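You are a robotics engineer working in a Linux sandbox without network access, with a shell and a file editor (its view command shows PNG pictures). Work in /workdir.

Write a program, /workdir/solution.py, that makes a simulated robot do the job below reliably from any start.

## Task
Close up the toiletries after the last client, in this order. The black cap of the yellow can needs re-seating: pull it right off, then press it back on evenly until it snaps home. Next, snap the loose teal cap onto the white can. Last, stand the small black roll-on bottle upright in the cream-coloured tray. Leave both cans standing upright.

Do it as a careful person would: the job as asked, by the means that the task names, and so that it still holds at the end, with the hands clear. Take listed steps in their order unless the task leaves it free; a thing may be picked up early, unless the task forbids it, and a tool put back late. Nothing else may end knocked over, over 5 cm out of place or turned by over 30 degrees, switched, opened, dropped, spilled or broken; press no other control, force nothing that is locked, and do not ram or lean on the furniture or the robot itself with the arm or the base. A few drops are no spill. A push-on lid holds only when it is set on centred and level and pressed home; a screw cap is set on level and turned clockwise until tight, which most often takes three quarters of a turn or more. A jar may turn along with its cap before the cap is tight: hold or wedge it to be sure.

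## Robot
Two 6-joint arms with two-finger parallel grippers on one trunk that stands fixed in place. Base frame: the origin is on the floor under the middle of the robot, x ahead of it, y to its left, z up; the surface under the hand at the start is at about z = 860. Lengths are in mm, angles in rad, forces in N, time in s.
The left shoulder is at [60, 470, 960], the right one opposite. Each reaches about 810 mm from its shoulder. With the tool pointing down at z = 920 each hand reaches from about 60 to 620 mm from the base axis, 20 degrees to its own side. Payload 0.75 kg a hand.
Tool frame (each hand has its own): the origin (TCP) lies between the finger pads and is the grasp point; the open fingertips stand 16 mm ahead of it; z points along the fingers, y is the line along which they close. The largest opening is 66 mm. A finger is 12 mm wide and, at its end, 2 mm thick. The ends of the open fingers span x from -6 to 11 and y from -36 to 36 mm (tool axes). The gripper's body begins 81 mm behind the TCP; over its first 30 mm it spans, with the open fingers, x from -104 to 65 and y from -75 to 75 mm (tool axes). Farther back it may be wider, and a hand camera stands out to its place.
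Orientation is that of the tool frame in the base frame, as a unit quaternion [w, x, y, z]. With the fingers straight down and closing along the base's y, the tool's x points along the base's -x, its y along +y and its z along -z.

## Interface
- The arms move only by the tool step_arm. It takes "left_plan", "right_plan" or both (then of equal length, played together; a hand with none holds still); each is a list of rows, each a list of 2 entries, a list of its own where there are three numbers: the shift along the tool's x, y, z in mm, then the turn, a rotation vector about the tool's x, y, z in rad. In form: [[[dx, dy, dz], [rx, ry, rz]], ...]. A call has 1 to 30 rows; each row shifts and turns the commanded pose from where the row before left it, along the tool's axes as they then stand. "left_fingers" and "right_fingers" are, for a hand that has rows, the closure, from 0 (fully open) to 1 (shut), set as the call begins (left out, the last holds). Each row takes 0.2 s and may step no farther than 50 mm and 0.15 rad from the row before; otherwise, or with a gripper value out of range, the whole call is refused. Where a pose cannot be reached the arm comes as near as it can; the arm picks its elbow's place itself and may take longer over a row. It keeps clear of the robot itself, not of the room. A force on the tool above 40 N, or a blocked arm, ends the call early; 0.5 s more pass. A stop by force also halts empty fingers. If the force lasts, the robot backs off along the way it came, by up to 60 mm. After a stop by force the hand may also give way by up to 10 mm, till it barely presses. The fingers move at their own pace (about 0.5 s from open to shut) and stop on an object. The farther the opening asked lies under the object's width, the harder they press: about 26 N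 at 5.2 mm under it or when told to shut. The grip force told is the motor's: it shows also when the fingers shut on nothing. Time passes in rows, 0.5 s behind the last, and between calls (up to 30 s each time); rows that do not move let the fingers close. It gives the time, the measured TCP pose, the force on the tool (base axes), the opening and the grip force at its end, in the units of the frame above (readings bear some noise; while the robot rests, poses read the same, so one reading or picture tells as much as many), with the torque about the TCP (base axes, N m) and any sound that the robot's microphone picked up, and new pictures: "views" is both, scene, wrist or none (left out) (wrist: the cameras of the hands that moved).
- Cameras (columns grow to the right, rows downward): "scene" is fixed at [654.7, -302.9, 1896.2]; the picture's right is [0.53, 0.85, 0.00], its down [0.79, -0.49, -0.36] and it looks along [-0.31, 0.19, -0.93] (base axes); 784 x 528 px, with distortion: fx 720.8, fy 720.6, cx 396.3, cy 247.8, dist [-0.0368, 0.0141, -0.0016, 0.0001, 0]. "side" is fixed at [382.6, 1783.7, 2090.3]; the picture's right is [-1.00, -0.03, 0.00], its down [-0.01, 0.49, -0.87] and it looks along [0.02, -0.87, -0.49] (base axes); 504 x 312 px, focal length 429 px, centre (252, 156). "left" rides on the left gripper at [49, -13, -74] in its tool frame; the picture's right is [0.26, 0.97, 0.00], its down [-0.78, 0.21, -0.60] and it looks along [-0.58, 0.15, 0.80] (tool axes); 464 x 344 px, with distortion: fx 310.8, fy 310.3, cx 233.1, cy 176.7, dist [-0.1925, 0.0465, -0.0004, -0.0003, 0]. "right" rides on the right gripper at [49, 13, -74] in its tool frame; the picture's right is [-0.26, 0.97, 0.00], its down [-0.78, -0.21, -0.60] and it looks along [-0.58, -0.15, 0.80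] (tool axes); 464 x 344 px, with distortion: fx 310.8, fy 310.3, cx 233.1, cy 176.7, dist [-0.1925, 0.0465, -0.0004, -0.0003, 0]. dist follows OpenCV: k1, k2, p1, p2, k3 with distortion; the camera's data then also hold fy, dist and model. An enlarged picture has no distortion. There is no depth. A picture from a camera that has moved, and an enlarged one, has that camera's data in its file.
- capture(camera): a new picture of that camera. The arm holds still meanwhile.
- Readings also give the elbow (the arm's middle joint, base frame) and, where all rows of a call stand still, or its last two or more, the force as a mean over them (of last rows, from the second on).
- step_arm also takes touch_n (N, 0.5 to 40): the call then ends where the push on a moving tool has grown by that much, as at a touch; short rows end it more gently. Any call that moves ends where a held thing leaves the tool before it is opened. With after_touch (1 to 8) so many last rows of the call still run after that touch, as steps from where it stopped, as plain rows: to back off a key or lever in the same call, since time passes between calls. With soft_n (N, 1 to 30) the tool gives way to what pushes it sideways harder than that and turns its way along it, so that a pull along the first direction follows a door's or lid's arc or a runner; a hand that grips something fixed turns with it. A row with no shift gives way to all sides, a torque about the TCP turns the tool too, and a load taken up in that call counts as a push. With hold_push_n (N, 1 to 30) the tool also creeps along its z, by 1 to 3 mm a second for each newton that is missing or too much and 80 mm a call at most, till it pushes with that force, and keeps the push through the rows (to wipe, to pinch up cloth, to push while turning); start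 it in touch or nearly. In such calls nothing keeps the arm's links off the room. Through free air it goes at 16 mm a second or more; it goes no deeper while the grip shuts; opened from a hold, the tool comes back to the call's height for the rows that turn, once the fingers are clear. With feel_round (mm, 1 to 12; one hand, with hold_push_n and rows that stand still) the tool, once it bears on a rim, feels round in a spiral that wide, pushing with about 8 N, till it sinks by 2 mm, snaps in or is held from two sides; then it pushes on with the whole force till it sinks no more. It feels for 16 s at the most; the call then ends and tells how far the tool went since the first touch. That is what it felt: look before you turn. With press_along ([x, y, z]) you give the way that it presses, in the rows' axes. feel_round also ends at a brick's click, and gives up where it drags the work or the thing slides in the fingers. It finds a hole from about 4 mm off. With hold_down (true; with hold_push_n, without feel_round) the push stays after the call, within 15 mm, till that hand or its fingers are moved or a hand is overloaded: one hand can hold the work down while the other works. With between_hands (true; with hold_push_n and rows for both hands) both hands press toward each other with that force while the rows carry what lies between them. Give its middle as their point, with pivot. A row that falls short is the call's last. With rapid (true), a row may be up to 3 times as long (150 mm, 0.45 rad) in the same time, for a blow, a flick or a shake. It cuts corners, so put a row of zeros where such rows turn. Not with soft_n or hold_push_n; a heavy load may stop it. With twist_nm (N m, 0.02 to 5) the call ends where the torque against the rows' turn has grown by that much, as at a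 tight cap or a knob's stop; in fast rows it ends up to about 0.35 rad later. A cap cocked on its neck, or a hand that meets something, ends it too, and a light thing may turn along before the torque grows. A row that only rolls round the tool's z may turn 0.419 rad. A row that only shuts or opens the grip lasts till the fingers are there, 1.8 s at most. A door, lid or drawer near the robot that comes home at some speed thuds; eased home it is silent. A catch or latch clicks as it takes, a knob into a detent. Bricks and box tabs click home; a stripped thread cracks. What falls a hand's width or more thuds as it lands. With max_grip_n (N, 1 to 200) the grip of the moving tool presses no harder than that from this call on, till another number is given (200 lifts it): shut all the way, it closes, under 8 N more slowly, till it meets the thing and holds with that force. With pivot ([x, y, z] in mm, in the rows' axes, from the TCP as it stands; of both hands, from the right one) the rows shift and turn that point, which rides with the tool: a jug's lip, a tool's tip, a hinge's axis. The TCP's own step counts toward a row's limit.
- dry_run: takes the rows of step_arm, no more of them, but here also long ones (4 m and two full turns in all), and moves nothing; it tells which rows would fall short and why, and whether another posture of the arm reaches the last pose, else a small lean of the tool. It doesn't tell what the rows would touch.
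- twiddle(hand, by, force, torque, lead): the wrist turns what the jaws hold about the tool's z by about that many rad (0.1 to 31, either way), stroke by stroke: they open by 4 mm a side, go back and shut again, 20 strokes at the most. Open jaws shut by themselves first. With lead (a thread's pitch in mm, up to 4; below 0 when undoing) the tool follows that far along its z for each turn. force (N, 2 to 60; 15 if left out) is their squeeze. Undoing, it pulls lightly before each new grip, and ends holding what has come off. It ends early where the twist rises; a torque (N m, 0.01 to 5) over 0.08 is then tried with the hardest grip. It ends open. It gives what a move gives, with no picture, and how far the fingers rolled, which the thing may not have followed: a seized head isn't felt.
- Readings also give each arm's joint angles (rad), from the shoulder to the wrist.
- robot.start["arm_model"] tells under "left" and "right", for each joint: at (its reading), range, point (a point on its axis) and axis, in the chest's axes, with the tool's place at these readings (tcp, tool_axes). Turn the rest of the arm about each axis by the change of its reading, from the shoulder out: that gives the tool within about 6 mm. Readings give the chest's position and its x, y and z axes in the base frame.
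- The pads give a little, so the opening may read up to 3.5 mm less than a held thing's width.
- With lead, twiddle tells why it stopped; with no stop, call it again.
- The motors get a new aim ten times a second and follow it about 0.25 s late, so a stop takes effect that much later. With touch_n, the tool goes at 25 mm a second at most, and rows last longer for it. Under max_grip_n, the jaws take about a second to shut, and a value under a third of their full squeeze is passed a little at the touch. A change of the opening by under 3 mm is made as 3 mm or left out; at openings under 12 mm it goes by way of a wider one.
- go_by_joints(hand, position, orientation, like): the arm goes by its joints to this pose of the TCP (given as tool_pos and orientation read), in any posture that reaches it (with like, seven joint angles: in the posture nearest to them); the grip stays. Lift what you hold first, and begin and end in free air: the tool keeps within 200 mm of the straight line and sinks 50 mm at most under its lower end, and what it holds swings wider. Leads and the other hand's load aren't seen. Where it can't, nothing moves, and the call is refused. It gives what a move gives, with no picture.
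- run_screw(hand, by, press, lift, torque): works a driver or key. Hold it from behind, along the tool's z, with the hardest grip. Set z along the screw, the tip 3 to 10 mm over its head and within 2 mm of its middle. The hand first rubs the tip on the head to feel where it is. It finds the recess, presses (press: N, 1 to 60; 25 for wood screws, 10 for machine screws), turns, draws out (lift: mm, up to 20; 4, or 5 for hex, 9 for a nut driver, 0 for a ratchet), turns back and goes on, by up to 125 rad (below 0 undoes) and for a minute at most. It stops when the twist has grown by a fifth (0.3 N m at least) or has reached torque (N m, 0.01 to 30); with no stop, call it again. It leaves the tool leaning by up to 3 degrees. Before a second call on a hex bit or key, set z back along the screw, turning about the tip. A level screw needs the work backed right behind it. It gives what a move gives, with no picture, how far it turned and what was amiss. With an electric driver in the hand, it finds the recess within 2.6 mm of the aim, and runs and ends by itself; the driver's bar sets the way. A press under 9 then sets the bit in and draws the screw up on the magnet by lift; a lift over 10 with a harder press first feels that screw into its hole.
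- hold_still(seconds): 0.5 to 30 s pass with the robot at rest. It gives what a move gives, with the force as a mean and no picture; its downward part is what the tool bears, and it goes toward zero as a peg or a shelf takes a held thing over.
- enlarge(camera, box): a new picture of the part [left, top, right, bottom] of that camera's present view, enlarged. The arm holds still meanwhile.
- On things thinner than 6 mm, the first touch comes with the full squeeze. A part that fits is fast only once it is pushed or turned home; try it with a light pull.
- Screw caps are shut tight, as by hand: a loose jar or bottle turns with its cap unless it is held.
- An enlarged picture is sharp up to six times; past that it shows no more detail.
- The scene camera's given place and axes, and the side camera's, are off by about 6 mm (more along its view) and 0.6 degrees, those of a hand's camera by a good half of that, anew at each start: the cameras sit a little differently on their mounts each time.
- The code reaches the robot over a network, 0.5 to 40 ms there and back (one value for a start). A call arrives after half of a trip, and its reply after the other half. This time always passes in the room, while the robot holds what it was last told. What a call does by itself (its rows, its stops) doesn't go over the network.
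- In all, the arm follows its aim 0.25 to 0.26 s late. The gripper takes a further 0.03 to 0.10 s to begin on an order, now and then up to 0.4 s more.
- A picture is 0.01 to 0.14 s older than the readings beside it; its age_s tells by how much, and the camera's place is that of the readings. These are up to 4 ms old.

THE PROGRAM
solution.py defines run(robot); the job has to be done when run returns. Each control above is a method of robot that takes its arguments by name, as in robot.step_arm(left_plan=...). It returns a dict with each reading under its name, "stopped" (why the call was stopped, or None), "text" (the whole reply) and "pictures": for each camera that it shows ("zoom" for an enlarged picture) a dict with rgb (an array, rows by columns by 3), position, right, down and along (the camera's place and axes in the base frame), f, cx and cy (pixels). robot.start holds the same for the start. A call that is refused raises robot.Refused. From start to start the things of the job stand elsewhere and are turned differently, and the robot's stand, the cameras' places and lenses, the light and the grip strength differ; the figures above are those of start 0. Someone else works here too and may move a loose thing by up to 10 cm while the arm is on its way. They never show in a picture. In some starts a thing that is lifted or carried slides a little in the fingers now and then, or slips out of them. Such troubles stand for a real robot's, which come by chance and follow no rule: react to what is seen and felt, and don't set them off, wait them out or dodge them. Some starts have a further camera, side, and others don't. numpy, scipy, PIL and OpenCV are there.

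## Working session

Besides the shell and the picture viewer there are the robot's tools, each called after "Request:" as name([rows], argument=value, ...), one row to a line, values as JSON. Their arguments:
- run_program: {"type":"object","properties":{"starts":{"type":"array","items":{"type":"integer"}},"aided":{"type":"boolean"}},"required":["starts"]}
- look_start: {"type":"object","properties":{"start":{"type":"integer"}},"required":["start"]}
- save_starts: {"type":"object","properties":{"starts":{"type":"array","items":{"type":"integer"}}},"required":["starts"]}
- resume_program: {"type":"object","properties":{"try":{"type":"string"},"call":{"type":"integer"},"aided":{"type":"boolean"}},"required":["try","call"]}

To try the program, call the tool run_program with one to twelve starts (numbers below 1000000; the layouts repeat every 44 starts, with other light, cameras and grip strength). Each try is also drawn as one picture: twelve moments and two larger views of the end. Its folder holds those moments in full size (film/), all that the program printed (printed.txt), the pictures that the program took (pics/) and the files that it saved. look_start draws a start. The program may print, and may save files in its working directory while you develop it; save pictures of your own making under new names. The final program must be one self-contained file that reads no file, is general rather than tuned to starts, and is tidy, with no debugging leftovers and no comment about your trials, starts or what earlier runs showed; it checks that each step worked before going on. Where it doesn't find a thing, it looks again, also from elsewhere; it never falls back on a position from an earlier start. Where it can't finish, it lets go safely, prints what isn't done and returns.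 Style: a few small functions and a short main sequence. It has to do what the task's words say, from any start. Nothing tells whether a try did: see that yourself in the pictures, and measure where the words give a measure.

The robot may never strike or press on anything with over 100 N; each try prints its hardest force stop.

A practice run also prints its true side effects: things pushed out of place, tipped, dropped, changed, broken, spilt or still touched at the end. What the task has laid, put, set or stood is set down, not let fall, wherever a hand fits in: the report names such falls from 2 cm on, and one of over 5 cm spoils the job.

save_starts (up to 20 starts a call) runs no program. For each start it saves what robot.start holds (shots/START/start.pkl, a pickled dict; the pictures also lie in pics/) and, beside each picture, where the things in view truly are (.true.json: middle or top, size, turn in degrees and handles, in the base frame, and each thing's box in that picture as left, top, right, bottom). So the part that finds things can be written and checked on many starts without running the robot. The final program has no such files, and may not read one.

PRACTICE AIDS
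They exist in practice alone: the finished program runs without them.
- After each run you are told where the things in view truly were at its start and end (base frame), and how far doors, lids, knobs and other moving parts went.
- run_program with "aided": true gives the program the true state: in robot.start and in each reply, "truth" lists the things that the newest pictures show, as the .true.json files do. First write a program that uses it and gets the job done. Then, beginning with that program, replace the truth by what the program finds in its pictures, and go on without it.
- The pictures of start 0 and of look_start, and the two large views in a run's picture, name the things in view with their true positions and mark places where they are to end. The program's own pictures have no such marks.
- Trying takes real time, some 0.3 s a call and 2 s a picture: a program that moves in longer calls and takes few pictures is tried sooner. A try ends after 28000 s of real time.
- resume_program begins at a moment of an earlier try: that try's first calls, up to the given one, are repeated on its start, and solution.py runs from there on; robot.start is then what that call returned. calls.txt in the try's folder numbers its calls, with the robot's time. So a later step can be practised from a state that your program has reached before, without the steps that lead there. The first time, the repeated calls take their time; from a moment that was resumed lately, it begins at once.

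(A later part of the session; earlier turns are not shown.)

```bash
cd /workdir; cat dev/src/b_vis.py
```

```text
# ---------------------------------------------------------------- the things

# A colour is (mean, spread) of log brightness, red-green and yellow-blue, against the room's beige.
BLACK = (-1.5, -0.03, -0.15), (0.4, 0.2, 0.25)
YELLOW = (-0.45, 0.18, 0.6), (0.5, 0.15, 0.25)
WHITE = (-0.1, -0.03, -0.1), (0.5, 0.15, 0.22)
STEEL = (-0.64, 0.07, 0.07), (0.25, 0.1, 0.15)
TEAL = (-0.6, -0.55, -0.32), (0.5, 0.2, 0.2)
GREY = (-0.45, -0.09, -0.13), (0.35, 0.1, 0.15)
CREAM = (0.02, 0.03, 0.22), (0.3, 0.1, 0.15)

# A round thing, from its foot up: radius, height, colour of the band above, whether the ring shows.
Thing = namedtuple('Thing', 'name rings')
SEAT = 151.8  # the height of a seated cap's rim on its can
DOME = ((25, 149.6, STEEL, True), (13.6, 164.1, None, False), (6.9, 164.1, WHITE, False), (6.9, 180, WHITE, False))


def cap_rings(colour, z=0):
    return (26, z, colour, True), (26, z + 39.7, colour, False), (20.9, z + 47.5, colour, False)


YELLOW_CAN = Thing('yellow can', ((25, 0, YELLOW, False), (25, 149.6, None, True)) + cap_rings(BLACK, SEAT))
YELLOW_OPEN = Thing('yellow can', ((25, 0, YELLOW, False),) + DOME)
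WHITE_CAN = Thing('white can', ((25, 0, WHITE, False), (25, 149.6, None, True)) + cap_rings(TEAL, SEAT))
WHITE_OPEN = Thing('white can', ((25, 0, WHITE, False),) + DOME)
BLACK_CAP = Thing('black cap', cap_rings(BLACK))
TEAL_CAP = Thing('teal cap', cap_rings(TEAL))
ROLL_ON = Thing('roll-on', ((21, 4.4, None, False), (21, 59.5, BLACK, False), (12.2, 71.5, GREY, True),
                            (12.2, 87.2, GREY, False), (11.3, 88, GREY, False)))
TRAY = Thing('tray', ())
YELLOW_SET, WHITE_SET = (YELLOW_CAN, YELLOW_OPEN, BLACK_CAP), (WHITE_CAN, WHITE_OPEN, TEAL_CAP)

# Where a thing was seen, and how well. The axis of the tray is the direction of its short side.
Sight = namedtuple('Sight', 'score thing foot axis')
SURE = 0.48  # the score of a close look that can be trusted


def model(thing, foot, axis, eye, gap=2.5):
    """What an eye sees of a thing: outline points, their tangents, and points by colour."""
    if thing is TRAY:
        return tray_model(foot, axis)
    height = (eye - foot) @ axis
    toward = eye - foot - height * axis
    far = max(np.linalg.norm(toward), 1e-6)
    frame = np.array([toward / far, np.cross(axis, toward / far), axis])
    rz = np.array([ring[:2] for ring in thing.rings], float)
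    rz = np.vstack([[0, rz[0, 1]], rz, [0, rz[-1, 1]]])
    slope = unit(np.diff(rz, axis=0))

    def ring(r, z, phi):
        return np.stack(np.broadcast_arrays(r * np.cos(phi), r * np.sin(phi), z), -1).reshape(-1, 3)

    def facing(k, phi):
        return slope[k, 1] * (far * np.cos(phi) - rz[k, 0]) - slope[k, 0] * (height - rz[k, 1])

    def in_sight(points):
        ray = unit([far, 0, height] - points)
        probe = points[:, None] + ray[:, None] * np.geomspace(2, 120, 10)[:, None]
        radius = np.interp(probe[..., 2], rz[1:-1, 1] + 1e-6 * np.arange(len(rz) - 2), rz[1:-1, 0], 0, 0)
        return (np.hypot(probe[..., 0], probe[..., 1]) > radius - 0.3).all(1)

    points, tangents, patches = [], [], []
    for k, (r, z, colour, shows) in enumerate(thing.rings, 1):
        phi = np.linspace(-np.pi, np.pi, int(2 * np.pi * r / gap), endpoint=False)
        below, above = facing(k - 1, phi) > 0, facing(k, phi) > 0
        phi = phi[(below | above) if shows else (below ^ above)]
        points.append(ring(r, z, phi))
        tangents.append(ring(1, 0, phi + np.pi / 2))
        cos = (r + slope[k, 0] * (height - z) / slope[k, 1]) / far if slope[k, 1] > 0.2 else 1
        for side in (np.arccos(cos), -np.arccos(cos)) if abs(cos) < 1 else ():
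            band = np.linspace(rz[k], rz[k + 1], max(4, int(np.linalg.norm(rz[k + 1] - rz[k]) / gap)))[1:-1]
            points.append(ring(band[:, 0], band[:, 1], side))
            tangents.append(ring(slope[k, 0], slope[k, 1], np.full(len(band), side)))
        if colour:
            phi = np.linspace(-np.pi, np.pi, 12, endpoint=False)
            band = np.linspace(rz[k], rz[k + 1], 5)[1:-1]
            skin = ring(band[:, :1], band[:, 1:], phi[facing(k, phi) > 0.2 * np.hypot(far, height - z)])
            patches.append((colour, foot + skin[in_sight(skin)] @ frame))
    points, tangents = np.vstack(points), np.vstack(tangents)
    keep = in_sight(points) & (np.linalg.norm(np.cross(tangents, unit([far, 0, height] - points)), axis=1) > 0.25)
    return foot + points[keep] @ frame, tangents[keep] @ frame, patches


def tray_model(foot, axis):
    """Both edges of the tray's rim, and its floor."""
    axes = np.array([axis, np.cross(UP, axis), UP])
    along = np.linspace(-0.85, 0.85, 9)[:, None]
    points, tangents = [], []
    for half, k, sign in product(((85, 100), (79, 94)), (0, 1), (1, -1)):
        points.append(UP * 45 + sign * half[k] * axes[k] + along * half[1 - k] * axes[1 - k])
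        tangents.append(np.tile(axes[1 - k], (len(along), 1)))
    floor = np.array(list(product((-45, 0, 45), (-55, 0, 55), (4,)))) @ axes
    return foot + np.vstack(points), np.vstack(tangents), [(CREAM, foot + floor)]


# ---------------------------------------------------------------- seeing

class View:
    """A picture with its camera; free marks the pixels that the robot does not cover."""
    PAD = 250

    def __init__(self, picture, beige=None):
        self.picture = picture
        self.eye = np.array(picture['position'], float)
        self.axes = np.array([picture[k] for k in ('right', 'down', 'along')], float)
        light = np.log(cv2.GaussianBlur(picture['rgb'].astype(np.float32), (0, 0), 0.7) + 25)
        tone = light @ np.float32([[1 / 3, 1.5, 0.75], [1 / 3, -1.5, 0.75], [1 / 3, 0, -1.5]])
        self.beige = np.median(tone[tone[..., 0] >= np.median(tone[..., 0])], axis=0) if beige is None else beige
        self.tone = tone - self.beige
        self.free = np.pad(np.ones(np.array(tone.shape[:2]) - 6, np.uint8), 3)
        self.maps = {}

    def project(self, points):
        c = self.picture
        d = (points - self.eye) @ self.axes.T
        xy = d[..., :2] / np.maximum(d[..., 2:], 1)
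        k1, k2 = c.get('dist', (0, 0))[:2]
        r2 = np.minimum((xy ** 2).sum(-1, keepdims=True), 2)
        return xy * (1 + k1 * r2 + k2 * r2 ** 2) * [c['f'], c.get('fy', c['f'])] + [c['cx'], c['cy']]

    def outline(self, points, tangents):
        uv = self.project(points)
        return uv, unit(self.project(points + 0.1 * tangents) - uv)[:, ::-1] * [1, -1]

    def hide(self, points):
        hull = cv2.convexHull(self.project(points).clip(-3000, 3000).astype(np.int32))
        cv2.polylines(cv2.fillConvexPoly(self.free, hull, 0), [hull], True, 0, 4)
        self.maps = {}

    def shows(self, uv):
        u, v = np.moveaxis(np.rint(uv).astype(int), -1, 0)
        return self.free[v.clip(0, len(self.free) - 1), u.clip(0, self.free.shape[1] - 1)] > 0

    def sample(self, uv):
        return cv2.remap(self.tone, uv.astype(np.float32), None, cv2.INTER_LINEAR, borderMode=cv2.BORDER_REPLICATE)

    def edge_map(self, direction):
        """How clearly each pixel is an edge that faces this way, counted in twelfths of a half turn."""
        if direction not in self.maps:
            gx, gy = (cv2.Sobel(self.tone, cv2.CV_32F, dx, 1 - dx) / 8 for dx in (1, 0))
            c, s = np.float32(heading(direction * np.pi / 12)[:2])
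            step = (np.linalg.norm(gx * c + gy * s, axis=2) - 2 * np.linalg.norm(gy * c - gx * s, axis=2)).clip(0)
            self.maps[direction] = np.pad(cv2.GaussianBlur(step / (step + 0.03), (0, 0), 1.3) * self.free, self.PAD)
        return self.maps[direction]

    def colour_map(self, colour):
        if colour not in self.maps:
            misfit = (((self.tone - np.float32(colour[0])) / np.float32(colour[1])) ** 2).sum(2)
            self.maps[colour] = np.pad(np.exp(-misfit / 4) * self.free, self.PAD)
        return self.maps[colour]

    def sweep(self, points, tangents, patches, reach):
        """How well a model's edges and colours agree with the picture, for each shift of it in pixels."""
        def total(maps, uv):
            corner = np.rint(uv).astype(int) + self.PAD - reach
            side = 2 * reach + 1
            return sum((m[v:v + side, u:u + side] for m, (u, v) in zip(maps, corner)
                        if 0 <= u <= m.shape[1] - side and 0 <= v <= m.shape[0] - side), np.zeros((side, side), 'f'))
        uv, normal = self.outline(points, tangents)
        bins = np.rint(np.arctan2(normal[:, 1], normal[:, 0]) / np.pi * 12).astype(int) % 12
        edges = total(map(self.edge_map, bins), uv) / len(uv)
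        colours = sum(total([self.colour_map(c)] * len(p), self.project(p)) for c, p in patches)
        return edges, colours / max(1, sum(len(p) for _, p in patches))

    def steps(self, uv, normal, reach):
        """Offset and strength of the edges that cross each point's normal."""
        offset = np.arange(-reach - 1, reach + 1.01, 0.5)
        line = uv[:, None] + offset[:, None] * normal[:, None]
        tone = sum(self.sample(line + k * normal[:, None, ::-1] * [1, -1]) for k in (-1.5, 0, 1.5)) / 3
        step = np.linalg.norm(tone[:, 2:] - tone[:, :-2], axis=2)
        a, b, c = step[:, :-2], step[:, 1:-1], step[:, 2:]
        peak = (b > a) & (b >= c) & self.shows(line[:, 2:-2])
        return offset[2:-2] + 0.25 * (a - c) / np.minimum(a - 2 * b + c, -1e-9), peak * b / (b + 0.03)


def slide(view, sight, span, ways, gap=4):
    """Shift a sight by up to span along two ways, to where the picture agrees best with it."""
    shape = model(sight.thing, sight.foot, sight.axis, view.eye, gap)
    middle = shape[0][np.linalg.norm(view.project(shape[0]) - view.project(view.eye + view.axes[2]), axis=1).argmin()]
    reach = min(int(span * view.picture['f'] / np.linalg.norm(middle - view.eye)) + 2, 110)
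    edges, colours = view.sweep(*shape, reach)
    score = edges * (colours + 0.2)
    row, column = np.unravel_index(score.argmax(), score.shape)
    pixels = view.project(middle + ways) - view.project(middle)
    move = np.linalg.lstsq(pixels.T, [column - reach, row - reach], rcond=None)[0] @ ways
    return sight._replace(score=float(score[row, column]), foot=sight.foot + move)


def ranked(sights):
    return sorted(sights, key=lambda sight: -sight.score)


def apart(sight, other):
    return np.linalg.norm(sight.foot - other.foot) if other else np.inf


def scan(view, thing):
    """The likeliest places on the whole counter for a thing."""
    cells = [np.array([x, y, WORKTOP], float) for x in range(260, 780, 100) for y in range(-650, 500, 100)]
    axes = [heading(yaw * DEG) for yaw in range(0, 180, 5)] if thing is TRAY else [UP]
    rough = [slide(view, Sight(0, thing, foot, axis), 70, LEVEL)
             for foot in cells if view.shows(view.project(foot)) for axis in axes]
    fine = ranked(slide(view, sight, 8, LEVEL) for sight in ranked(rough)[:20])
    return [sight for k, sight in enumerate(fine) if all(apart(sight, better) > 20 for better in fine[:k])][:3]


def refine(view, sight, sway):
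    """Pull a sight onto the nearest edges; sway is about how far its axis may be off."""
    thing, foot, axis = sight[1:]
    tilts = np.linalg.svd(axis[None])[2][1:]
    prior = np.diag([15.0 ** -2] * 3 + [sway ** -2] * 2)
    for reach in (8, 6, 4, 3, 2, 2):
        points, tangents, _ = model(thing, foot, axis, view.eye)
        uv, normal = view.outline(points, tangents)
        seen = view.shows(uv)
        if seen.sum() < 15:
            return sight._replace(score=0)
        points, uv, normal = points[seen], uv[seen], normal[seen]
        offset, strength = view.steps(uv, normal, reach + 2)
        middle = foot + axis * ((points - foot) @ axis).mean()
        moves = [*np.eye(3), *(np.cross(tilt, points - middle) for tilt in tilts)]
        J = np.stack([((view.project(points + 1e-4 * m) - uv) * normal).sum(1) * 1e4 for m in moves], 1)
        change, undo = np.zeros(5), np.r_[0, 0, 0, tilts @ np.cross(axis, sight.axis)]
        for spread in reach / np.array([1.5, 2.2, 3]):
            weight = strength ** 2 * np.exp(-0.5 * ((offset - (J @ change)[:, None]) / spread) ** 2) / 4
            pick = np.arange(len(uv)), weight.argmax(1)
            change = np.linalg.solve((J.T * weight[pick]) @ J + prior, J.T @ (weight * offset)[pick] + prior @ undo)
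        R = turn(change[3:] @ tilts)
        foot, axis = middle + change[:3] + R @ (foot - middle), R @ axis
    agreement = strength[pick] * np.exp(-0.5 * (offset[pick] - J @ change) ** 2)
    return Sight(float(agreement.sum() / (len(uv) + 6)), thing, foot, axis)


def locate(view, sight, span, sway):
    """Find a thing in a close view, within span of where it is expected and about sway of its lean."""
    top = sight.thing.rings[-1][1] - 25
    centre = sight.foot + top * sight.axis
    ray = unit(centre - view.eye)
    axes = [turn(ray * roll) @ sight.axis for roll in np.arange(-5, 6) * 0.035 if abs(roll) <= 1.5 * sway]
    rough = [ranked(slide(view, sight._replace(foot=centre + ray * depth - top * axis, axis=axis), span, view.axes[:2], 2.5)
                    for axis in axes)[0] for depth in np.linspace(-span, span, 2 * int(span / 5) + 3)]
    return ranked(refine(view, guess, sway) for guess in rough)[0]
```

```bash
cd /workdir; cat dev/src/c_arm.py
```

```text
# ---------------------------------------------------------------- the arms

SHOULDER = {'left': np.array([60.0, 470, 960]), 'right': np.array([60.0, -470, 960])}
OTHER = {'left': 'right', 'right': 'left'}
UPPER_ARM, FOREARM, HAND = np.array([60.0, 0, 300]), 300.0, 199.3
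SPAN = np.linalg.norm(UPPER_ARM) + FOREARM
LOW, HIGH = np.array([[-3.05, -1.81, 0.04, -3.05, -1.83, -3.05], [3.05, 1.22, 3.1, 3.05, 2.19, 3.05]])
STIFFNESS = np.array([60, 230, 230, 78, 45, 10]) * 1000.0  # N mm / rad
LAG = np.array([-3, -2, -2, -3, -2, -3]) / 1000  # rad that a rising joint trails its command
# The open hand as boxes (lowest and highest corner, tool axes), from the fingertips back to the wrist.
BOXES = np.array([[[-8, -38, 0], [11, 38, 16]], [[-16, -55, -22], [15, 55, 0]], [[-30, -75, -81], [16, 75, -22]],
                  [[30, -35, -81], [60, 35, -67]], [[-104, -75, -125], [65, 75, -81]], [[-45, -45, -230], [45, 45, -125]]])
# Edges of a finger that its camera sees, and a hull round the finger; y counts from the pad.
FINGER_EDGES = (((10.2, 0.3, 16.4), (-1.5, 0.3, 16.4), 6), ((-1.5, 0.3, 16.4), (-18.1, 4.9, -29.3), 30),
                ((13.5, 16, -12.2), (8.3, 4.3, 14), 20))
FINGER_HULL = np.array([(11, -0.7, 17), (-2.5, -0.7, 17), (-26, 5.5, -48), (-10, 40, -35), (15, 22, -22), (9, 3, 17)])
STILL = [[0, 0, 0], [0, 0, 0]]


class Trouble(Exception):
    """Something did not go as it should."""


class Halted(Trouble):
    """A move was cut short."""


def mirror(hand):
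    return np.array([-1, 1, 1, -1, 1, -1]) if hand == 'left' else np.ones(6)


def forward(hand, q):
    """The tool's pose at these joint angles."""
    q = q * mirror(hand)
    R = turn(UP * q[0]) @ turn([0, q[1], 0])
    elbow = SHOULDER[hand] + R @ UPPER_ARM
    R = R @ turn([0, q[2] - np.pi / 2, 0])
    wrist = elbow + FOREARM * R[:, 0]
    R = R @ turn([q[3], 0, 0]) @ turn([0, q[4], 0]) @ turn([q[5], 0, 0])
    return wrist + HAND * R[:, 0], R @ turn([0, np.pi / 2, 0])


def inverse(hand, pose, near=None):
    """Joint angles for a pose; out of reach, those of the stretched arm.

    The wrist is set nearest to near, or else by the tool's pitch alone, so that it never flips with a load.
    """
    wrist = pose[0] - HAND * pose[1][:, 2] - SHOULDER[hand]
    far, upper = np.clip(np.linalg.norm(wrist), 20, SPAN - 0.2), SPAN - FOREARM
    yaw, rise = np.arctan2(wrist[1], wrist[0]), np.arctan2(wrist[2], np.hypot(*wrist[:2]))
    lean = np.arctan2(*UPPER_ARM[::-2]) - rise - np.arccos((upper ** 2 + far ** 2 - FOREARM ** 2) / (2 * upper * far))
    dip = np.arccos((FOREARM ** 2 + far ** 2 - upper ** 2) / (2 * FOREARM * far)) - rise
    M = aim(yaw, dip - np.pi / 2).T @ pose[1] @ turn([0, -np.pi / 2, 0])
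    both = [mirror(hand) * [yaw, lean, dip - lean + np.pi / 2, np.arctan2(s * M[1, 0], -s * M[2, 0]),
                            s * np.arccos(np.clip(M[0, 0], -1, 1)), np.arctan2(s * M[0, 1], s * M[0, 2])] for s in (1, -1)]
    return both[int(pose[1][2, 2] > -0.4)] if near is None else min(both, key=lambda q: np.abs(q - near)[3:].sum())


def spare_reach(hand, pose):
    return SPAN - np.linalg.norm(pose[0] - HAND * pose[1][:, 2] - SHOULDER[hand])


def bearing(hand, point):
    return np.arctan2(*(point - SHOULDER[hand])[1::-1])


def between(start, goal, step=15, angle=0.08):
    """Poses along the straight way from start to goal, start left out."""
    shift, twist = goal[0] - start[0], turn_vector(start[1].T @ goal[1])
    count = int(max(np.linalg.norm(shift) / step, np.linalg.norm(twist) / angle)) + 1
    return [(start[0] + shift * t, start[1] @ turn(twist * t)) for t in np.arange(1, count + 1) / count]


def moved(pose, shift):
    return pose[0] + shift, pose[1]


def raised(sight, height):
    return sight._replace(foot=sight.foot + height * sight.axis)


def to_tool(pose, sight):
    return sight._replace(foot=pose[1].T @ (sight.foot - pose[0]), axis=pose[1].T @ sight.axis)


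def to_base(pose, sight):
    return sight._replace(foot=pose[0] + pose[1] @ sight.foot, axis=pose[1] @ sight.axis)


class Arm:
    """One arm. Its joints are soft and stick, so each command is set off by the lag that it will have."""

    def __init__(self, robot, hand):
        self.robot, self.hand, self.heard = robot, hand, set()
        self.load, self.origin, self.aloft, self.engaged = None, None, False, False
        self.read(robot.start)
        self.command, self.lag = self.pose, LAG
        picture = robot.start['pictures'][hand]
        view = View(picture)
        self.beige, self.axes = view.beige, view.axes @ self.pose[1]
        self.eye = self.pose[1].T @ (view.eye - self.pose[0]) - self.finger_offset(view)

    def read(self, reply):
        w, x, y, z = reply[self.hand + '_orientation']
        self.pose = np.array(reply[self.hand + '_tool_pos']), Rotation.from_quat([x, y, z, w]).as_matrix()
        self.q = inverse(self.hand, self.pose, np.delete(reply[self.hand + '_joint angles'], 2))
        self.width = reply[self.hand + '_gripper_width']
        self.heard |= {sound for sound in ('pop', 'snap') if sound in reply['text']}
        if 'snap' in reply['text']:
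            self.aloft = False

    def on_finger(self, points, side):
        return self.pose[0] + (points + [0, self.width / 2, 0]) * [1, side, 1] @ self.pose[1].T

    def finger_offset(self, view):
        """How far the fingers lie from where the camera's given mount puts them, in tool axes."""
        points, tangents = [], []
        for side, (a, b, count) in product((1, -1), FINGER_EDGES):
            points.append(self.on_finger(np.linspace(a, b, count + 2)[1:-1], side))
            tangents.append(np.gradient(points[-1], axis=0) * side)
        uv, normal = view.outline(np.vstack(points), np.vstack(tangents))
        points, normal, offset = np.vstack(points)[view.shows(uv)], normal[view.shows(uv)], np.zeros(3)
        for span, width in ((10, 3), (1.5, 1)):
            trials = offset + span * np.mgrid[-1:1.01:0.1, -1:1.01:0.1, -1:1.01:0.2].reshape(3, -1).T
            uv = view.project(points + (trials @ self.pose[1].T)[:, None])
            contrast = view.sample(uv + width * normal) - view.sample(uv - width * normal)
            offset = trials[np.abs(np.tanh(contrast[..., 0]).mean(1)).argmax()]
        return offset

    def look(self):
        p, R = self.pose
        picture = self.robot.capture(camera=self.hand)['pictures'][self.hand]
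        right, down, along = self.axes @ R.T
        view = View(dict(picture, position=p + R @ self.eye, right=right, down=down, along=along), self.beige)
        hull = np.linspace(FINGER_HULL, np.roll(FINGER_HULL, -1, 0), 10).reshape(-1, 3)
        for side in (1, -1):
            view.hide(self.on_finger(hull, side))
        return view

    def band(self, q):
        """How far each joint's command must turn back before the joint follows."""
        radius = np.linalg.norm((forward(self.hand, q)[0] - SHOULDER[self.hand])[:2])
        return np.array([6, 0.075 * radius + 1, 16, 6, 12, 6]) / 1000

    def lag_at(self, q):
        """What the joints will trail by when they come to q; one that stays keeps what it has."""
        band, now = self.band(q), self.q - inverse(self.hand, self.command, self.q)
        return np.where(np.abs(q - self.q) > 0.0015, self.lag + band * (q < self.q), now.clip(self.lag, self.lag + band))

    def rows(self, poses):
        rows = []
        for goal in poses:
            for p, R in between(self.command, goal, 45, 0.14):
                p0, R0 = self.command
                rows.append([(R0.T @ (p - p0)).tolist(), turn_vector(R0.T @ R).tolist()])
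                self.command = p, R
        return rows

    def jump(self, pose):
        """Go by the joints, through free air."""
        q, self.lag = inverse(self.hand, pose), LAG
        q = np.clip(q - self.lag_at(q), LOW, HIGH)
        p, R = forward(self.hand, q)
        x, y, z, w = Rotation.from_matrix(R).as_quat().tolist()
        try:
            reply = self.robot.go_by_joints(hand=self.hand, position=p.tolist(), orientation=[w, x, y, z],
                                            like=np.insert(q, 2, 0).tolist())
        except self.robot.Refused:
            steps = int(np.abs(q - self.q).max() / 0.1) + 2
            return play({self: [forward(self.hand, q) for q in np.linspace(self.q, q, steps)[1:]]})
        self.command = p, R
        take_in(reply, [self])

    def glide(self, pose, step=15, free=True):
        """Go straight; in free air, learn from what is left over."""
        path, q = [], self.q
        for waypoint in between(self.pose, pose, max(step, np.linalg.norm(pose[0] - self.pose[0]) / 20)):
            q = inverse(self.hand, waypoint, q)
            path.append(q)
        lag, moving = self.lag_at(q), np.abs(q - self.q) > 0.0015
        play({self: [forward(self.hand, np.clip(q - lag, LOW, HIGH)) for q in path]})
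        if free:
            self.lag = np.clip(self.lag + 0.8 * moving * (self.q - q), -0.03, 0.03)

    def settle(self, pose, within=2.0):
        for _ in range(3):
            self.glide(pose)
            if np.linalg.norm(self.pose[0] - pose[0]) < within:
                break

    def straining(self, q, force):
        """The command under which the tool, stuck at q, bears on something with this force."""
        here = forward(self.hand, q)[0]
        J = np.array([forward(self.hand, q + dq)[0] - here for dq in 1e-5 * np.eye(6)]) * 1e5
        wind_up = J @ force / STIFFNESS
        lag = self.lag + self.band(q) * (1 - np.tanh(wind_up / 0.003)) / 2
        return forward(self.hand, np.clip(q + wind_up - lag, LOW, HIGH))

    def fingers(self, closure):
        take_in(self.robot.step_arm(**{self.hand + '_plan': [STILL] * 4, self.hand + '_fingers': closure}), [self])


def take_in(reply, arms):
    """Update arms from a reply; a lost load or a stop is trouble."""
    cut_short = reply['stopped'] or ('short by' in reply['text'] and 'a pose was out of reach')
    for arm in arms:
        arm.read(reply)
        if cut_short:
            arm.command = arm.pose
    for arm in arms:
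        if arm.load and (arm.width < 2 * arm.load.thing.rings[0][0] - 12 or 'left the tool' in reply['text']):
            name, arm.load = arm.load.thing.name, None
            raise Trouble(f'the {name} slipped in the fingers')
    if cut_short:
        raise Halted(cut_short)


def play(paths):
    """Command each arm through its poses, all in one call."""
    plans = {arm.hand + '_plan': arm.rows(poses) for arm, poses in paths.items()}
    count = max(map(len, plans.values()))
    plans = {name: rows + [STILL] * (count - len(rows)) for name, rows in plans.items()}
    for first in range(0, count, 30):
        take_in(next(iter(paths)).robot.step_arm(**{name: rows[first:first + 30] for name, rows in plans.items()}), paths)
```

```bash
cd /workdir; cat dev/src/d_plan.py
```

```text
# ---------------------------------------------------------------- planning

# The fingers hold a thing this high above its foot; they point along yaw and dip by pitch.
Grip = namedtuple('Grip', 'height yaw pitch')
ENOUGH = 30  # a margin beyond which more is no better

# Ways to hold a thing, as (cost, height, pitch).
CAN_STYLES = [(abs(pitch - 12) / 6 + (height - 100) / 12, height, pitch * DEG) for height in (100, 120) for pitch in (0, 6, 12, 18)]
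CAP_STYLES = [(max(42 - pitch, (pitch - 42) / 2) / 2, 25, pitch * DEG) for pitch in (30, 34, 38, 42, 48, 54)]
BOTTLE_STYLES = [(abs(pitch - 65) / 8, 42, pitch * DEG) for pitch in range(40, 91, 10)]


def choose(options, margins):
    """Of (cost, option) pairs the one whose least margin, less its cost, is greatest, with that value."""
    best = -np.inf, None
    for cost, option in sorted(options, key=lambda pair: pair[0]):
        value = ENOUGH - cost
        if value <= best[0]:
            break
        for margin in margins(option):
            value = min(value, margin - cost)
            if value <= best[0]:
                break
        else:
            best = value, option
    return best


def jointly(*values):
    """The value of a plan with two parts: mostly that of the worse."""
    return min(values) + 0.3 * (max(values) - ENOUGH)


def surface(sight):
    if sight.thing is TRAY:
        return tray_model(sight.foot, sight.axis)[0]
    r, z = np.array([ring[:2] for ring in sight.thing.rings], float).T
    heights, phi = np.linspace(0, z[-1], int(z[-1] / 20) + 2)[:, None], np.arange(10) * np.pi / 5
    r = np.interp(heights, z, r)
    points = np.stack(np.broadcast_arrays(r * np.cos(phi), r * np.sin(phi), heights), -1).reshape(-1, 3)
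    return sight.foot + points @ turn_between(UP, sight.axis).T


def obstacles_in(layout, *but):
    """Points on the other things, and on a fence beyond the last of them that stands for the wall."""
    names = [sight.thing.name for sight in but if sight]
    wall = min([-640, *(sight.foot[1] - 120 for sight in layout.values())])
    fence = list(product(range(200, 700, 40), [wall], range(880, 1100, 40)))
    return np.vstack([fence, *(surface(sight) for name, sight in layout.items() if name not in names)])


def room(pose, obstacles, load=None):
    """The margin that a hand, with its load, has from the obstacles and the worktop."""
    local = (obstacles - pose[0]) @ pose[1]
    gap = np.linalg.norm(np.maximum(BOXES[:, :1] - local, local - BOXES[:, 1:]).clip(0), axis=2).min()
    if load:
        height = (local - load.foot) @ load.axis
        aside = np.linalg.norm(local - load.foot - height[:, None] * load.axis, axis=1) - load.thing.rings[0][0]
        gap = min(gap, np.hypot(aside.clip(0), np.maximum(-height, height - load.thing.rings[-1][1]).clip(0)).min())
    return min(2 * (gap - 8), pose[0][2] + (BOXES[3:] * pose[1][2]).min(1).sum(1).min() - WORKTOP + 8)


def margins_along(hand, poses, obstacles, load=None):
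    """How far these poses stay from the end of the reach, a straight wrist, the joints' stops and the obstacles."""
    for pose in poses:
        yield 1.2 * (spare_reach(hand, pose) - 10)
        q = inverse(hand, pose)
        yield 100 * min(abs(q[4]), (q - LOW).min(), (HIGH - q).min())
        yield room(pose, obstacles, load)


def hold_pose(sight, grip):
    return sight.foot + grip.height * sight.axis, turn_between(UP, sight.axis) @ aim(grip.yaw, grip.pitch)


def place_pose(load, goal, yaw):
    """The pose, pointing along yaw, that puts a load's foot and axis where the goal's are."""
    R = aim(yaw, np.arctan2(-load.axis[2], -load.axis[0]))
    R = turn_between(R @ load.axis, goal.axis) @ R
    return goal.foot - R @ load.foot, R


def yaw_of(pose):
    return np.arctan2(-pose[1][0, 1], pose[1][1, 1])


def short_of(pose, back, up):
    return moved(pose, up * UP - back * heading(yaw_of(pose)))


def drawn_back(pose):
    return moved(pose, -70 * pose[1][:, 2])


def way_in(hand, pose):
    """Where a hand stops to look on its way to a grip."""
    return [short_of(pose, back, up) for back, up in ((90, 30), (45, 12), (12, 2))]


def way_up(hand, pose):
    return [moved(pose, up * UP) for up in (35, 70)]


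def way_off(hand, pose):
    return way_in(hand, pose) + way_up(hand, pose)


def way_on(hand, pose):
    """The way to seat a cap begins off to one side, where the cap does not hide the can."""
    R = aim(yaw_of(pose), 44 * DEG)
    return [(pose[0] + R @ [0, -110 if hand == 'left' else 110, -115], R), *way_off(hand, pose)]


def swings(pitch):
    """How far a hand may point aside from straight out of its shoulder, as (cost, angle)."""
    return [(abs(swing) * (0.03 + 0.15 * np.cos(pitch)), swing * DEG) for swing in range(-90, 91, 10)]


def plan_grip(hand, sight, height, pitch, way, obstacles, beside=None):
    """The best way round for a hand at a thing; beside is the yaw of the other hand, if that is there too."""
    def margins(grip):
        if beside is not None:
            yield abs(grip.yaw - beside) / DEG - 60
        pose = hold_pose(sight, grip)
        yield from margins_along(hand, [pose, *way(hand, pose)], obstacles)
        yield room(drawn_back(pose), obstacles)
    return choose([(cost, Grip(height, bearing(hand, sight.foot) + swing, pitch)) for cost, swing in swings(pitch)], margins)


def plan_best(styles, plan, hands=SHOULDER):
    """Of what plan gives for each hand and style, as (value, result), the best."""
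    plan = cache(plan)
    value, best = choose([(cost, (hand, *style)) for hand in hands for cost, *style in styles], lambda x: [plan(*x)[0]])
    return value, plan(*best)[1]


def plan_transfer(layout, sight, goal, styles, way):
    """A hand and its grips to take a thing and to put it at a goal."""
    def plan(hand, height, pitch):
        first, pick = plan_grip(hand, sight, height, pitch, way_in, at_sight)
        second, place = plan_grip(hand, goal, height, pitch, way, at_goal)
        return jointly(first, second), (hand, pick, place)
    at_sight, at_goal = obstacles_in(layout, sight), obstacles_in(layout, sight, goal)
    return plan_best(styles, plan)


def plan_pull(layout, can):
    """One hand and its grip on a can, and the other hand's grip on the cap."""
    @cache
    def on_cap(hand, beside):
        return plan_best(CAP_STYLES, lambda hand, height, pitch: plan_grip(
            hand, can, SEAT + height - 1, pitch, way_off, obstacles, beside), [hand])

    def plan(hand, height, pitch):
        first, hold = plan_grip(hand, can, height, pitch, way_in, obstacles)
        second, pull = on_cap(OTHER[hand], round(hold.yaw, 1))
        return jointly(min(first + 5, ENOUGH), second), (hand, hold, pull)
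    obstacles = obstacles_in(layout, can)
    return plan_best(CAN_STYLES, plan)


def plan_slide(layout, can, goal):
    """A hand and its grips at both ends, to slide a can over the worktop to a goal."""
    def grips(hand, height, pitch, swing):
        return [Grip(height, bearing(hand, end.foot) + swing, pitch) for end in (can, goal)]

    def margins(option):
        hand, (start, end) = option[0], map(hold_pose, (can, goal), grips(*option))
        yield from margins_along(hand, [start, end, *way_in(hand, start), *way_in(hand, end)], obstacles)
        yield from margins_along(hand, between(start, end, 25, 0.2), obstacles, to_tool(start, can))
    obstacles = obstacles_in(layout, can)
    value, best = choose([(cost + more, (hand, height, pitch, swing)) for hand in SHOULDER
                          for cost, height, pitch in CAN_STYLES for more, swing in swings(pitch)], margins)
    return value, (best[0], *grips(*best))


def cans_in(layout):
    return [sight for sight in layout.values() if sight.thing.name.endswith('can')]


def free_spots(layout, can):
    """Places to slide a can to: short of the worktop's edge, and in front of whatever stands behind the cans."""
    front = min(can.foot[0], 20 + min(sight.foot[0] for sight in layout.values()))
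    back = max(sight.foot[0] for sight in cans_in(layout))
    return [can._replace(foot=can.foot + [x, y, 0]) for x in range(0, -241, -30) for y in range(-240, 241, 30)
            if front <= can.foot[0] + x <= back - abs(y) / 2]


def plan_spot(layout, can, plan, spots):
    """Which of these spots a can had best be slid to, going by the value that plan gives a layout; mostly none."""
    def margins(spot):
        sliding = ENOUGH if spot is can else plan_slide(layout, can, spot)[0]
        yield sliding
        yield jointly(sliding, plan({**layout, can.thing.name: spot})[0])
    return choose([(0, can), *((7 + apart(spot, can) / 45, spot) for spot in spots)], margins)


def plan_move(layout, can, plan):
    """Which can to slide where, before the work on this can; the other one may be in the way."""
    spots = free_spots(layout, can)
    value, spot = plan_spot(layout, can, plan, spots)
    for other in cans_in(layout):
        if value < 10 and other is not can:
            ideal = plan_spot({name: sight for name, sight in layout.items() if sight is not other}, can, plan, spots)[1]
            worth, aside = plan_spot(layout, other, lambda cleared: plan_spot(cleared, can, plan, [ideal]), free_spots(layout, other))
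            if worth > value + 1:
                return other, aside
    return can, spot
```

```bash
cd /workdir; cat dev/src/e_job.py
```

```text
# ---------------------------------------------------------------- the work cell

class Cell:
    """The arms, where each thing was last seen, where slid cans belong, and which caps have snapped home."""

    def __init__(self, robot):
        self.robot = robot
        self.arms = {hand: Arm(robot, hand) for hand in SHOULDER}
        self.seen, self.before, self.homes, self.snapped = {}, {}, {}, set()

    def views(self):
        """Views of the counter, as (view, fixed camera): the handiest first."""
        for camera in ('scene', 'side'):
            if camera in self.robot.start['pictures']:
                yield View(self.robot.capture(camera=camera)['pictures'][camera]), camera
        for arm in self.arms.values():
            for swing, (radius, pitch) in product((60, 30, 0), ((300, 90), (400, 65))):
                travel(self, arm, perch(arm.hand, swing, radius, pitch))
                yield arm.look(), None
            park(self, arm)

    def confirm(self, view, camera, sight):
        """Whether a sight holds up; a doubtful one is checked in an enlarged picture."""
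        if camera is None or not 0.2 < sight.score < 0.4:
            return sight.score > 0.3
        size = np.array(view.free.shape[::-1]) // 3
        corner = np.clip(view.project(surface(sight)).mean(0) - size / 2, 0, 2 * size).astype(int)
        zoom = self.robot.enlarge(camera=camera, box=np.r_[corner, corner + size].tolist())['pictures']['zoom']
        return slide(View(zoom, view.beige), sight, 10, LEVEL, 2).score > 0.3

    def admit(self, view, camera, *things):
        """Add those of these things that a view shows; a place where the thing stood before goes first."""
        sights = [sight for thing in things if thing.name not in self.seen for sight in scan(view, thing)]
        for sight in sorted(sights, key=lambda s: -s.score - 0.15 * (apart(s, self.before.get(s.thing.name)) < 30)):
            vacant = all(apart(sight, other) > 35 or TRAY in (sight.thing, other.thing) for other in self.seen.values())
            if sight.thing.name not in self.seen and vacant and self.confirm(view, camera, sight):
                self.seen[sight.thing.name] = sight

    def shows(self, thing):
        return any(sight.thing is thing for sight in self.seen.values())

    def survey(self):
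        """Find all things of the job, from as many places as it takes."""
        self.before, self.seen = self.seen, {}
        for view in self.views():
            self.admit(*view, TRAY, ROLL_ON, YELLOW_CAN, WHITE_CAN, WHITE_OPEN)
            self.admit(*view, YELLOW_OPEN)
            caps = [cap for _, bare, cap in (YELLOW_SET, WHITE_SET) if self.shows(bare)]
            self.admit(*view, *caps)
            if len(self.seen) == 4 + len(caps):
                break

    def need(self, thing):
        if thing.name not in self.seen:
            raise Trouble(f'the {thing.name} is not to be seen')
        return self.seen[thing.name]


def travel(cell, arm, goal):
    """Go through free air, only as high as need be; near the wall the elbow has little headroom."""
    def at_height(pose, z):
        pose = moved(pose, UP * (min(z, ceiling(pose[0])) - pose[0][2]))
        while spare_reach(arm.hand, pose) < 25:
            pose = moved(pose, -10 * heading(bearing(arm.hand, pose[0])))
        return pose

    def margins(z):
        for q in np.linspace(*(inverse(arm.hand, at_height(pose, z)) for pose in (arm.pose, goal)), 12):
            yield room(forward(arm.hand, q), obstacles, arm.load) - 12
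    obstacles = obstacles_in(cell.seen, arm.load)
    z = choose([(lift / 20, max(arm.pose[0][2], goal[0][2]) + lift) for lift in range(0, 200, 30)], margins)[1]
    for pose in (at_height(arm.pose, z), at_height(goal, z)):
        if min(np.linalg.norm(pose[0] - end[0]) for end in (arm.pose, goal)) > 20:
            arm.jump(pose)
    arm.jump(goal)


def ceiling(point):
    return 1050 if point[1] < -380 else np.inf


def perch(hand, swing, radius, pitch):
    """A pose above all things, swung from straight ahead toward the other arm; angles in degrees."""
    yaw = -np.sign(SHOULDER[hand][1]) * swing * DEG
    point = SHOULDER[hand] + radius * heading(yaw)
    return np.r_[point[:2], min(1150, ceiling(point))], aim(yaw, pitch * DEG)


def park(cell, arm):
    """Fold an arm in over the robot's base, out of the scene camera's way."""
    pose = perch(arm.hand, 90, 285, 90)
    if np.linalg.norm(arm.pose[0] - pose[0]) > 50:
        travel(cell, arm, pose)


def spot(view, sight, span, sway):
    seen = locate(view, sight, span, sway)
    if seen.score < SURE:
        raise Trouble(f'the {sight.thing.name} is not where it was')
    return seen


def close_in(cell, arm, sight, grip):
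    """Bring the open hand up to a thing by its camera; gives the thing's place as this arm reckons it."""
    travel(cell, arm, way_in(arm.hand, hold_pose(sight, grip))[0])
    sight, arm.engaged = spot(arm.look(), sight, 45, 0.06), True
    for stop, span, sway in ((1, 12, 0.01), (2, 7, 0.003)):
        arm.glide(way_in(arm.hand, hold_pose(sight, grip))[stop])
        sight = spot(arm.look(), sight, span, sway)
    return sight


def take(cell, arm, sight, grip):
    sight = close_in(cell, arm, sight, grip)
    arm.settle(hold_pose(sight, grip))
    arm.fingers(1)
    if abs(arm.width - 2 * sight.thing.rings[0][0]) > 8:
        raise Trouble(f'the fingers missed the {sight.thing.name}')
    arm.load, arm.origin = to_tool(arm.pose, sight), (sight, grip.yaw)
    return sight


def check_load(arm):
    """See how the load lies in the fingers now; gives the view with the load blanked out."""
    view, (p, R) = arm.look(), arm.pose
    seen = locate(view, to_base(arm.pose, arm.load), 4, 0.02)
    for swing in (0, 10, -10, 20, -20, 30, -30):
        if seen.score < 0.58:
            seen = ranked([seen, locate(view, to_base((p, R @ turn([0, swing * DEG, 0])), arm.load), 24, 0.06)])[0]
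    if seen.score > SURE:
        arm.load = to_tool(arm.pose, seen)
    view.hide(model(*to_base(arm.pose, arm.load)[1:], view.eye)[0])
    return view


def lift(arm, height):
    """Raise the load by height: a little at first, and on only as it is seen to come along."""
    z = to_base(arm.pose, arm.load).foot[2]
    arm.aloft = True
    for _ in range(4):
        arm.glide(moved(arm.pose, 18 * UP))
        check_load(arm)
        risen = to_base(arm.pose, arm.load).foot[2] - z
        if risen > 12:
            break
    if height - risen > 8:
        arm.glide(moved(arm.pose, (height - risen) * UP))


def touch_down(arm, pose, depths=range(6, 37, 6)):
    """Lower the hand to a pose, and on until something bears its load."""
    arm.glide(moved(pose, 8 * UP), free=False)
    for depth in depths:
        arm.glide(moved(pose, -depth * UP), step=5, free=False)
        if arm.pose[0][2] > pose[0][2] - depth + 4.5:
            break
    arm.aloft = False
    relax(arm)


def set_down(arm, goal, yaw):
    check_load(arm)
    touch_down(arm, place_pose(arm.load, goal, yaw))


def relax(arm):
    play({arm: [arm.straining(arm.q, 0 * UP)]})


def release(arm):
    relax(arm)
    arm.load = None
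    arm.fingers(0)
    arm.engaged = False
    arm.glide(drawn_back(arm.pose))


def pull_off(arm, holder):
    """Pull ever harder, while the holder bears down as hard, and lift the cap well clear."""
    start, q, held = arm.pose, arm.q, holder.q
    arm.heard.clear()
    for force in range(3, 37, 3):
        play({arm: [arm.straining(q, force * UP)] * 2, holder: [holder.straining(held, -(force + 3) * UP)] * 2})
        if 'pop' in arm.heard or arm.pose[0][2] > start[0][2] + 15:
            break
    else:
        raise Trouble('the cap does not come off')
    arm.aloft = True
    play({holder: [holder.straining(held, -4 * UP)]})
    arm.glide(moved(start, 60 * UP))


def press(arm, home):
    """Push the cap down ever harder; tells whether it snapped before it went astray."""
    arm.glide(home, step=5, free=False)
    q, start = inverse(arm.hand, home, arm.q), arm.pose[0]
    for force in range(3, 31, 3):
        if 'snap' in arm.heard or np.linalg.norm(arm.pose[0] - start) > 5 + force / 8:
            break
        try:
            play({arm: [arm.straining(q, -force * UP)] * 2})
        except Halted:
            q = arm.q
    relax(arm)
    return 'snap' in arm.heard


def glimpse(view, can):
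    """A can's place, brought up to date if enough of it shows beside the cap."""
    if view.shows(view.project(model(*can[1:], view.eye)[0])).sum() < 20:
        return can
    seen = locate(view, can, 6, 0.002)
    return seen if seen.score > SURE else can


def seat(arm, can, yaw):
    """Bring the held cap down on a can by the hand's camera, and press until it snaps."""
    def pose(up):
        return place_pose(arm.load, raised(can, SEAT + up), yaw)
    arm.heard.clear()
    for _ in range(3):
        check_load(arm)
        arm.glide(pose(40))
        for up in (14, 7):
            arm.settle(pose(up), 2.5)
            can = glimpse(check_load(arm), can)
        if press(arm, pose(0)):
            return
        arm.glide(moved(arm.pose, 35 * UP))
    raise Trouble('the cap does not snap home')


def clear(cell):
    """Put back what the hands hold, and get them out of the way."""
    for arm in sorted(cell.arms.values(), key=lambda arm: -arm.pose[0][2]):
        if arm.aloft and arm.load:
            sight, yaw = arm.origin
            travel(cell, arm, place_pose(arm.load, raised(sight, 50), yaw))
            set_down(arm, sight, yaw)
        elif arm.aloft and arm.width > 10:
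            touch_down(arm, moved(arm.pose, -8 * UP), range(0, 100, 10))
        arm.aloft = False
        if arm.engaged:
            release(arm)
        park(cell, arm)


# ---------------------------------------------------------------- the job

def feasible(plan):
    if plan[0] < -5:
        raise Trouble('there is no safe way to reach in')
    return plan[1]


def slide_can(cell, can, goal):
    """Slide a can over the worktop, so that it cannot be dropped."""
    hand, first, last = feasible(plan_slide(cell.seen, can, goal))
    arm = cell.arms[hand]
    cell.homes.setdefault(can.thing.name, can)
    seen = take(cell, arm, can, first)
    end = place_pose(arm.load, seen._replace(foot=seen.foot + goal.foot - can.foot), last.yaw)
    arm.glide(moved(end, 3 * UP), step=8, free=False)
    arm.glide(moved(end, -4 * UP), free=False)
    cell.seen[can.thing.name] = can._replace(foot=goal.foot)


def reseat(cell, can, bare, cap, hand, hold, pull):
    """One hand holds the can while the other pulls its cap off and presses it on again."""
    holder, arm = cell.arms[hand], cell.arms[OTHER[hand]]
    take(cell, holder, can, hold)
    take(cell, arm, can, pull)
    check_load(arm)
    can = to_base(arm.pose, arm.load)
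    arm.origin = raised(can, SEAT)._replace(thing=cap), pull.yaw
    arm.load = to_tool(arm.pose, arm.origin[0])
    pull_off(arm, holder)
    seat(arm, can._replace(thing=bare), pull.yaw)


def fit(cell, can, cap, hand, pick, place):
    """Put a loose cap on a can. The hand first visits the can, since the cap will hide it."""
    arm = cell.arms[hand]
    can = close_in(cell, arm, can, place._replace(height=SEAT + place.height))
    arm.glide(drawn_back(arm.pose))
    arm.engaged = False
    take(cell, arm, cap, pick)
    lift(arm, 40)
    above = hold_pose(raised(can, SEAT), place)
    travel(cell, arm, way_on(hand, above)[0])
    if apart(raised(spot(check_load(arm), can, 20, 0.02), SEAT), raised(can, SEAT)) > 25:
        raise Trouble(f'the {can.thing.name} is not where it was')
    arm.glide(moved(above, 75 * UP))
    seat(arm, can, place.yaw)


def close_can(cell, closed, bare, cap):
    """Get a can's cap snapped home, or first slide a can so that the hands can do that."""
    can = cell.need(closed)
    loose = cell.need(cap) if can.thing is bare else None

    def plan(layout):
        if loose:
            return plan_transfer(layout, loose, raised(layout[closed.name], SEAT), CAP_STYLES, way_on)
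        return plan_pull(layout, layout[closed.name])
    start, goal = plan_move(cell.seen, can, plan)
    if goal is not start:
        return slide_can(cell, start, goal)
    if loose:
        fit(cell, can, loose, *feasible(plan(cell.seen)))
    else:
        reseat(cell, can, bare, cap, *feasible(plan(cell.seen)))
    cell.snapped.add(cap)


def is_closed(cell, closed, bare, cap):
    return cap in cell.snapped and cell.shows(closed)


def put_back(cell, closed):
    slide_can(cell, cell.need(closed), cell.homes[closed.name])


def is_back(cell, closed):
    return closed.name not in cell.homes or apart(cell.homes[closed.name], cell.seen.get(closed.name)) < 25


def stow(cell):
    """Stand the roll-on in the middle of the tray."""
    bottle, tray = cell.need(ROLL_ON), cell.need(TRAY)
    goal = Sight(1, ROLL_ON, tray.foot + 4 * UP, UP)
    hand, pick, place = feasible(plan_transfer(cell.seen, bottle, goal, BOTTLE_STYLES, way_up))
    arm = cell.arms[hand]
    seen = take(cell, arm, bottle, pick)
    goal = seen._replace(foot=goal.foot + seen.foot - bottle.foot)
    lift(arm, 70)
    travel(cell, arm, place_pose(arm.load, raised(goal, 70), place.yaw))
    set_down(arm, goal, place.yaw)


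def is_stowed(cell):
    if not (cell.shows(ROLL_ON) and cell.shows(TRAY)):
        return False
    bottle, tray = cell.need(ROLL_ON), cell.need(TRAY)
    offset = bottle.foot - tray.foot
    return abs(offset @ tray.axis) < 65 and abs(offset @ np.cross(UP, tray.axis)) < 80


# Each step: its name, whether it is done, the work toward it, and what both apply to.
Step = namedtuple('Step', 'name done work things')
STEPS = (Step('re-seating the black cap', is_closed, close_can, YELLOW_SET),
         Step('putting the yellow can back', is_back, put_back, (YELLOW_CAN,)),
         Step('capping the white can', is_closed, close_can, WHITE_SET),
         Step('putting the white can back', is_back, put_back, (WHITE_CAN,)),
         Step('standing the roll-on in the tray', is_stowed, stow, ()))


def attempt(action, *arguments):
    try:
        action(*arguments)
    except Trouble as trouble:
        print(f'Setback: {trouble}')
        return False
    return True


def take_stock(cell):
    clear(cell)
    cell.survey()
    clear(cell)


def run(robot):
    cell, tries, undone = Cell(robot), Counter(), STEPS
    while any(attempt(take_stock, cell) for _ in range(4)):
        undone = [step for step in STEPS if not step.done(cell, *step.things)]
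        step = next((step for step in undone if tries[step] < 7), None)
        if step is None:
            break
        tries[step] += 1
        attempt(step.work, cell, *step.things)
    print('Not done: ' + ', '.join(step.name for step in undone) if undone else 'All done')
```

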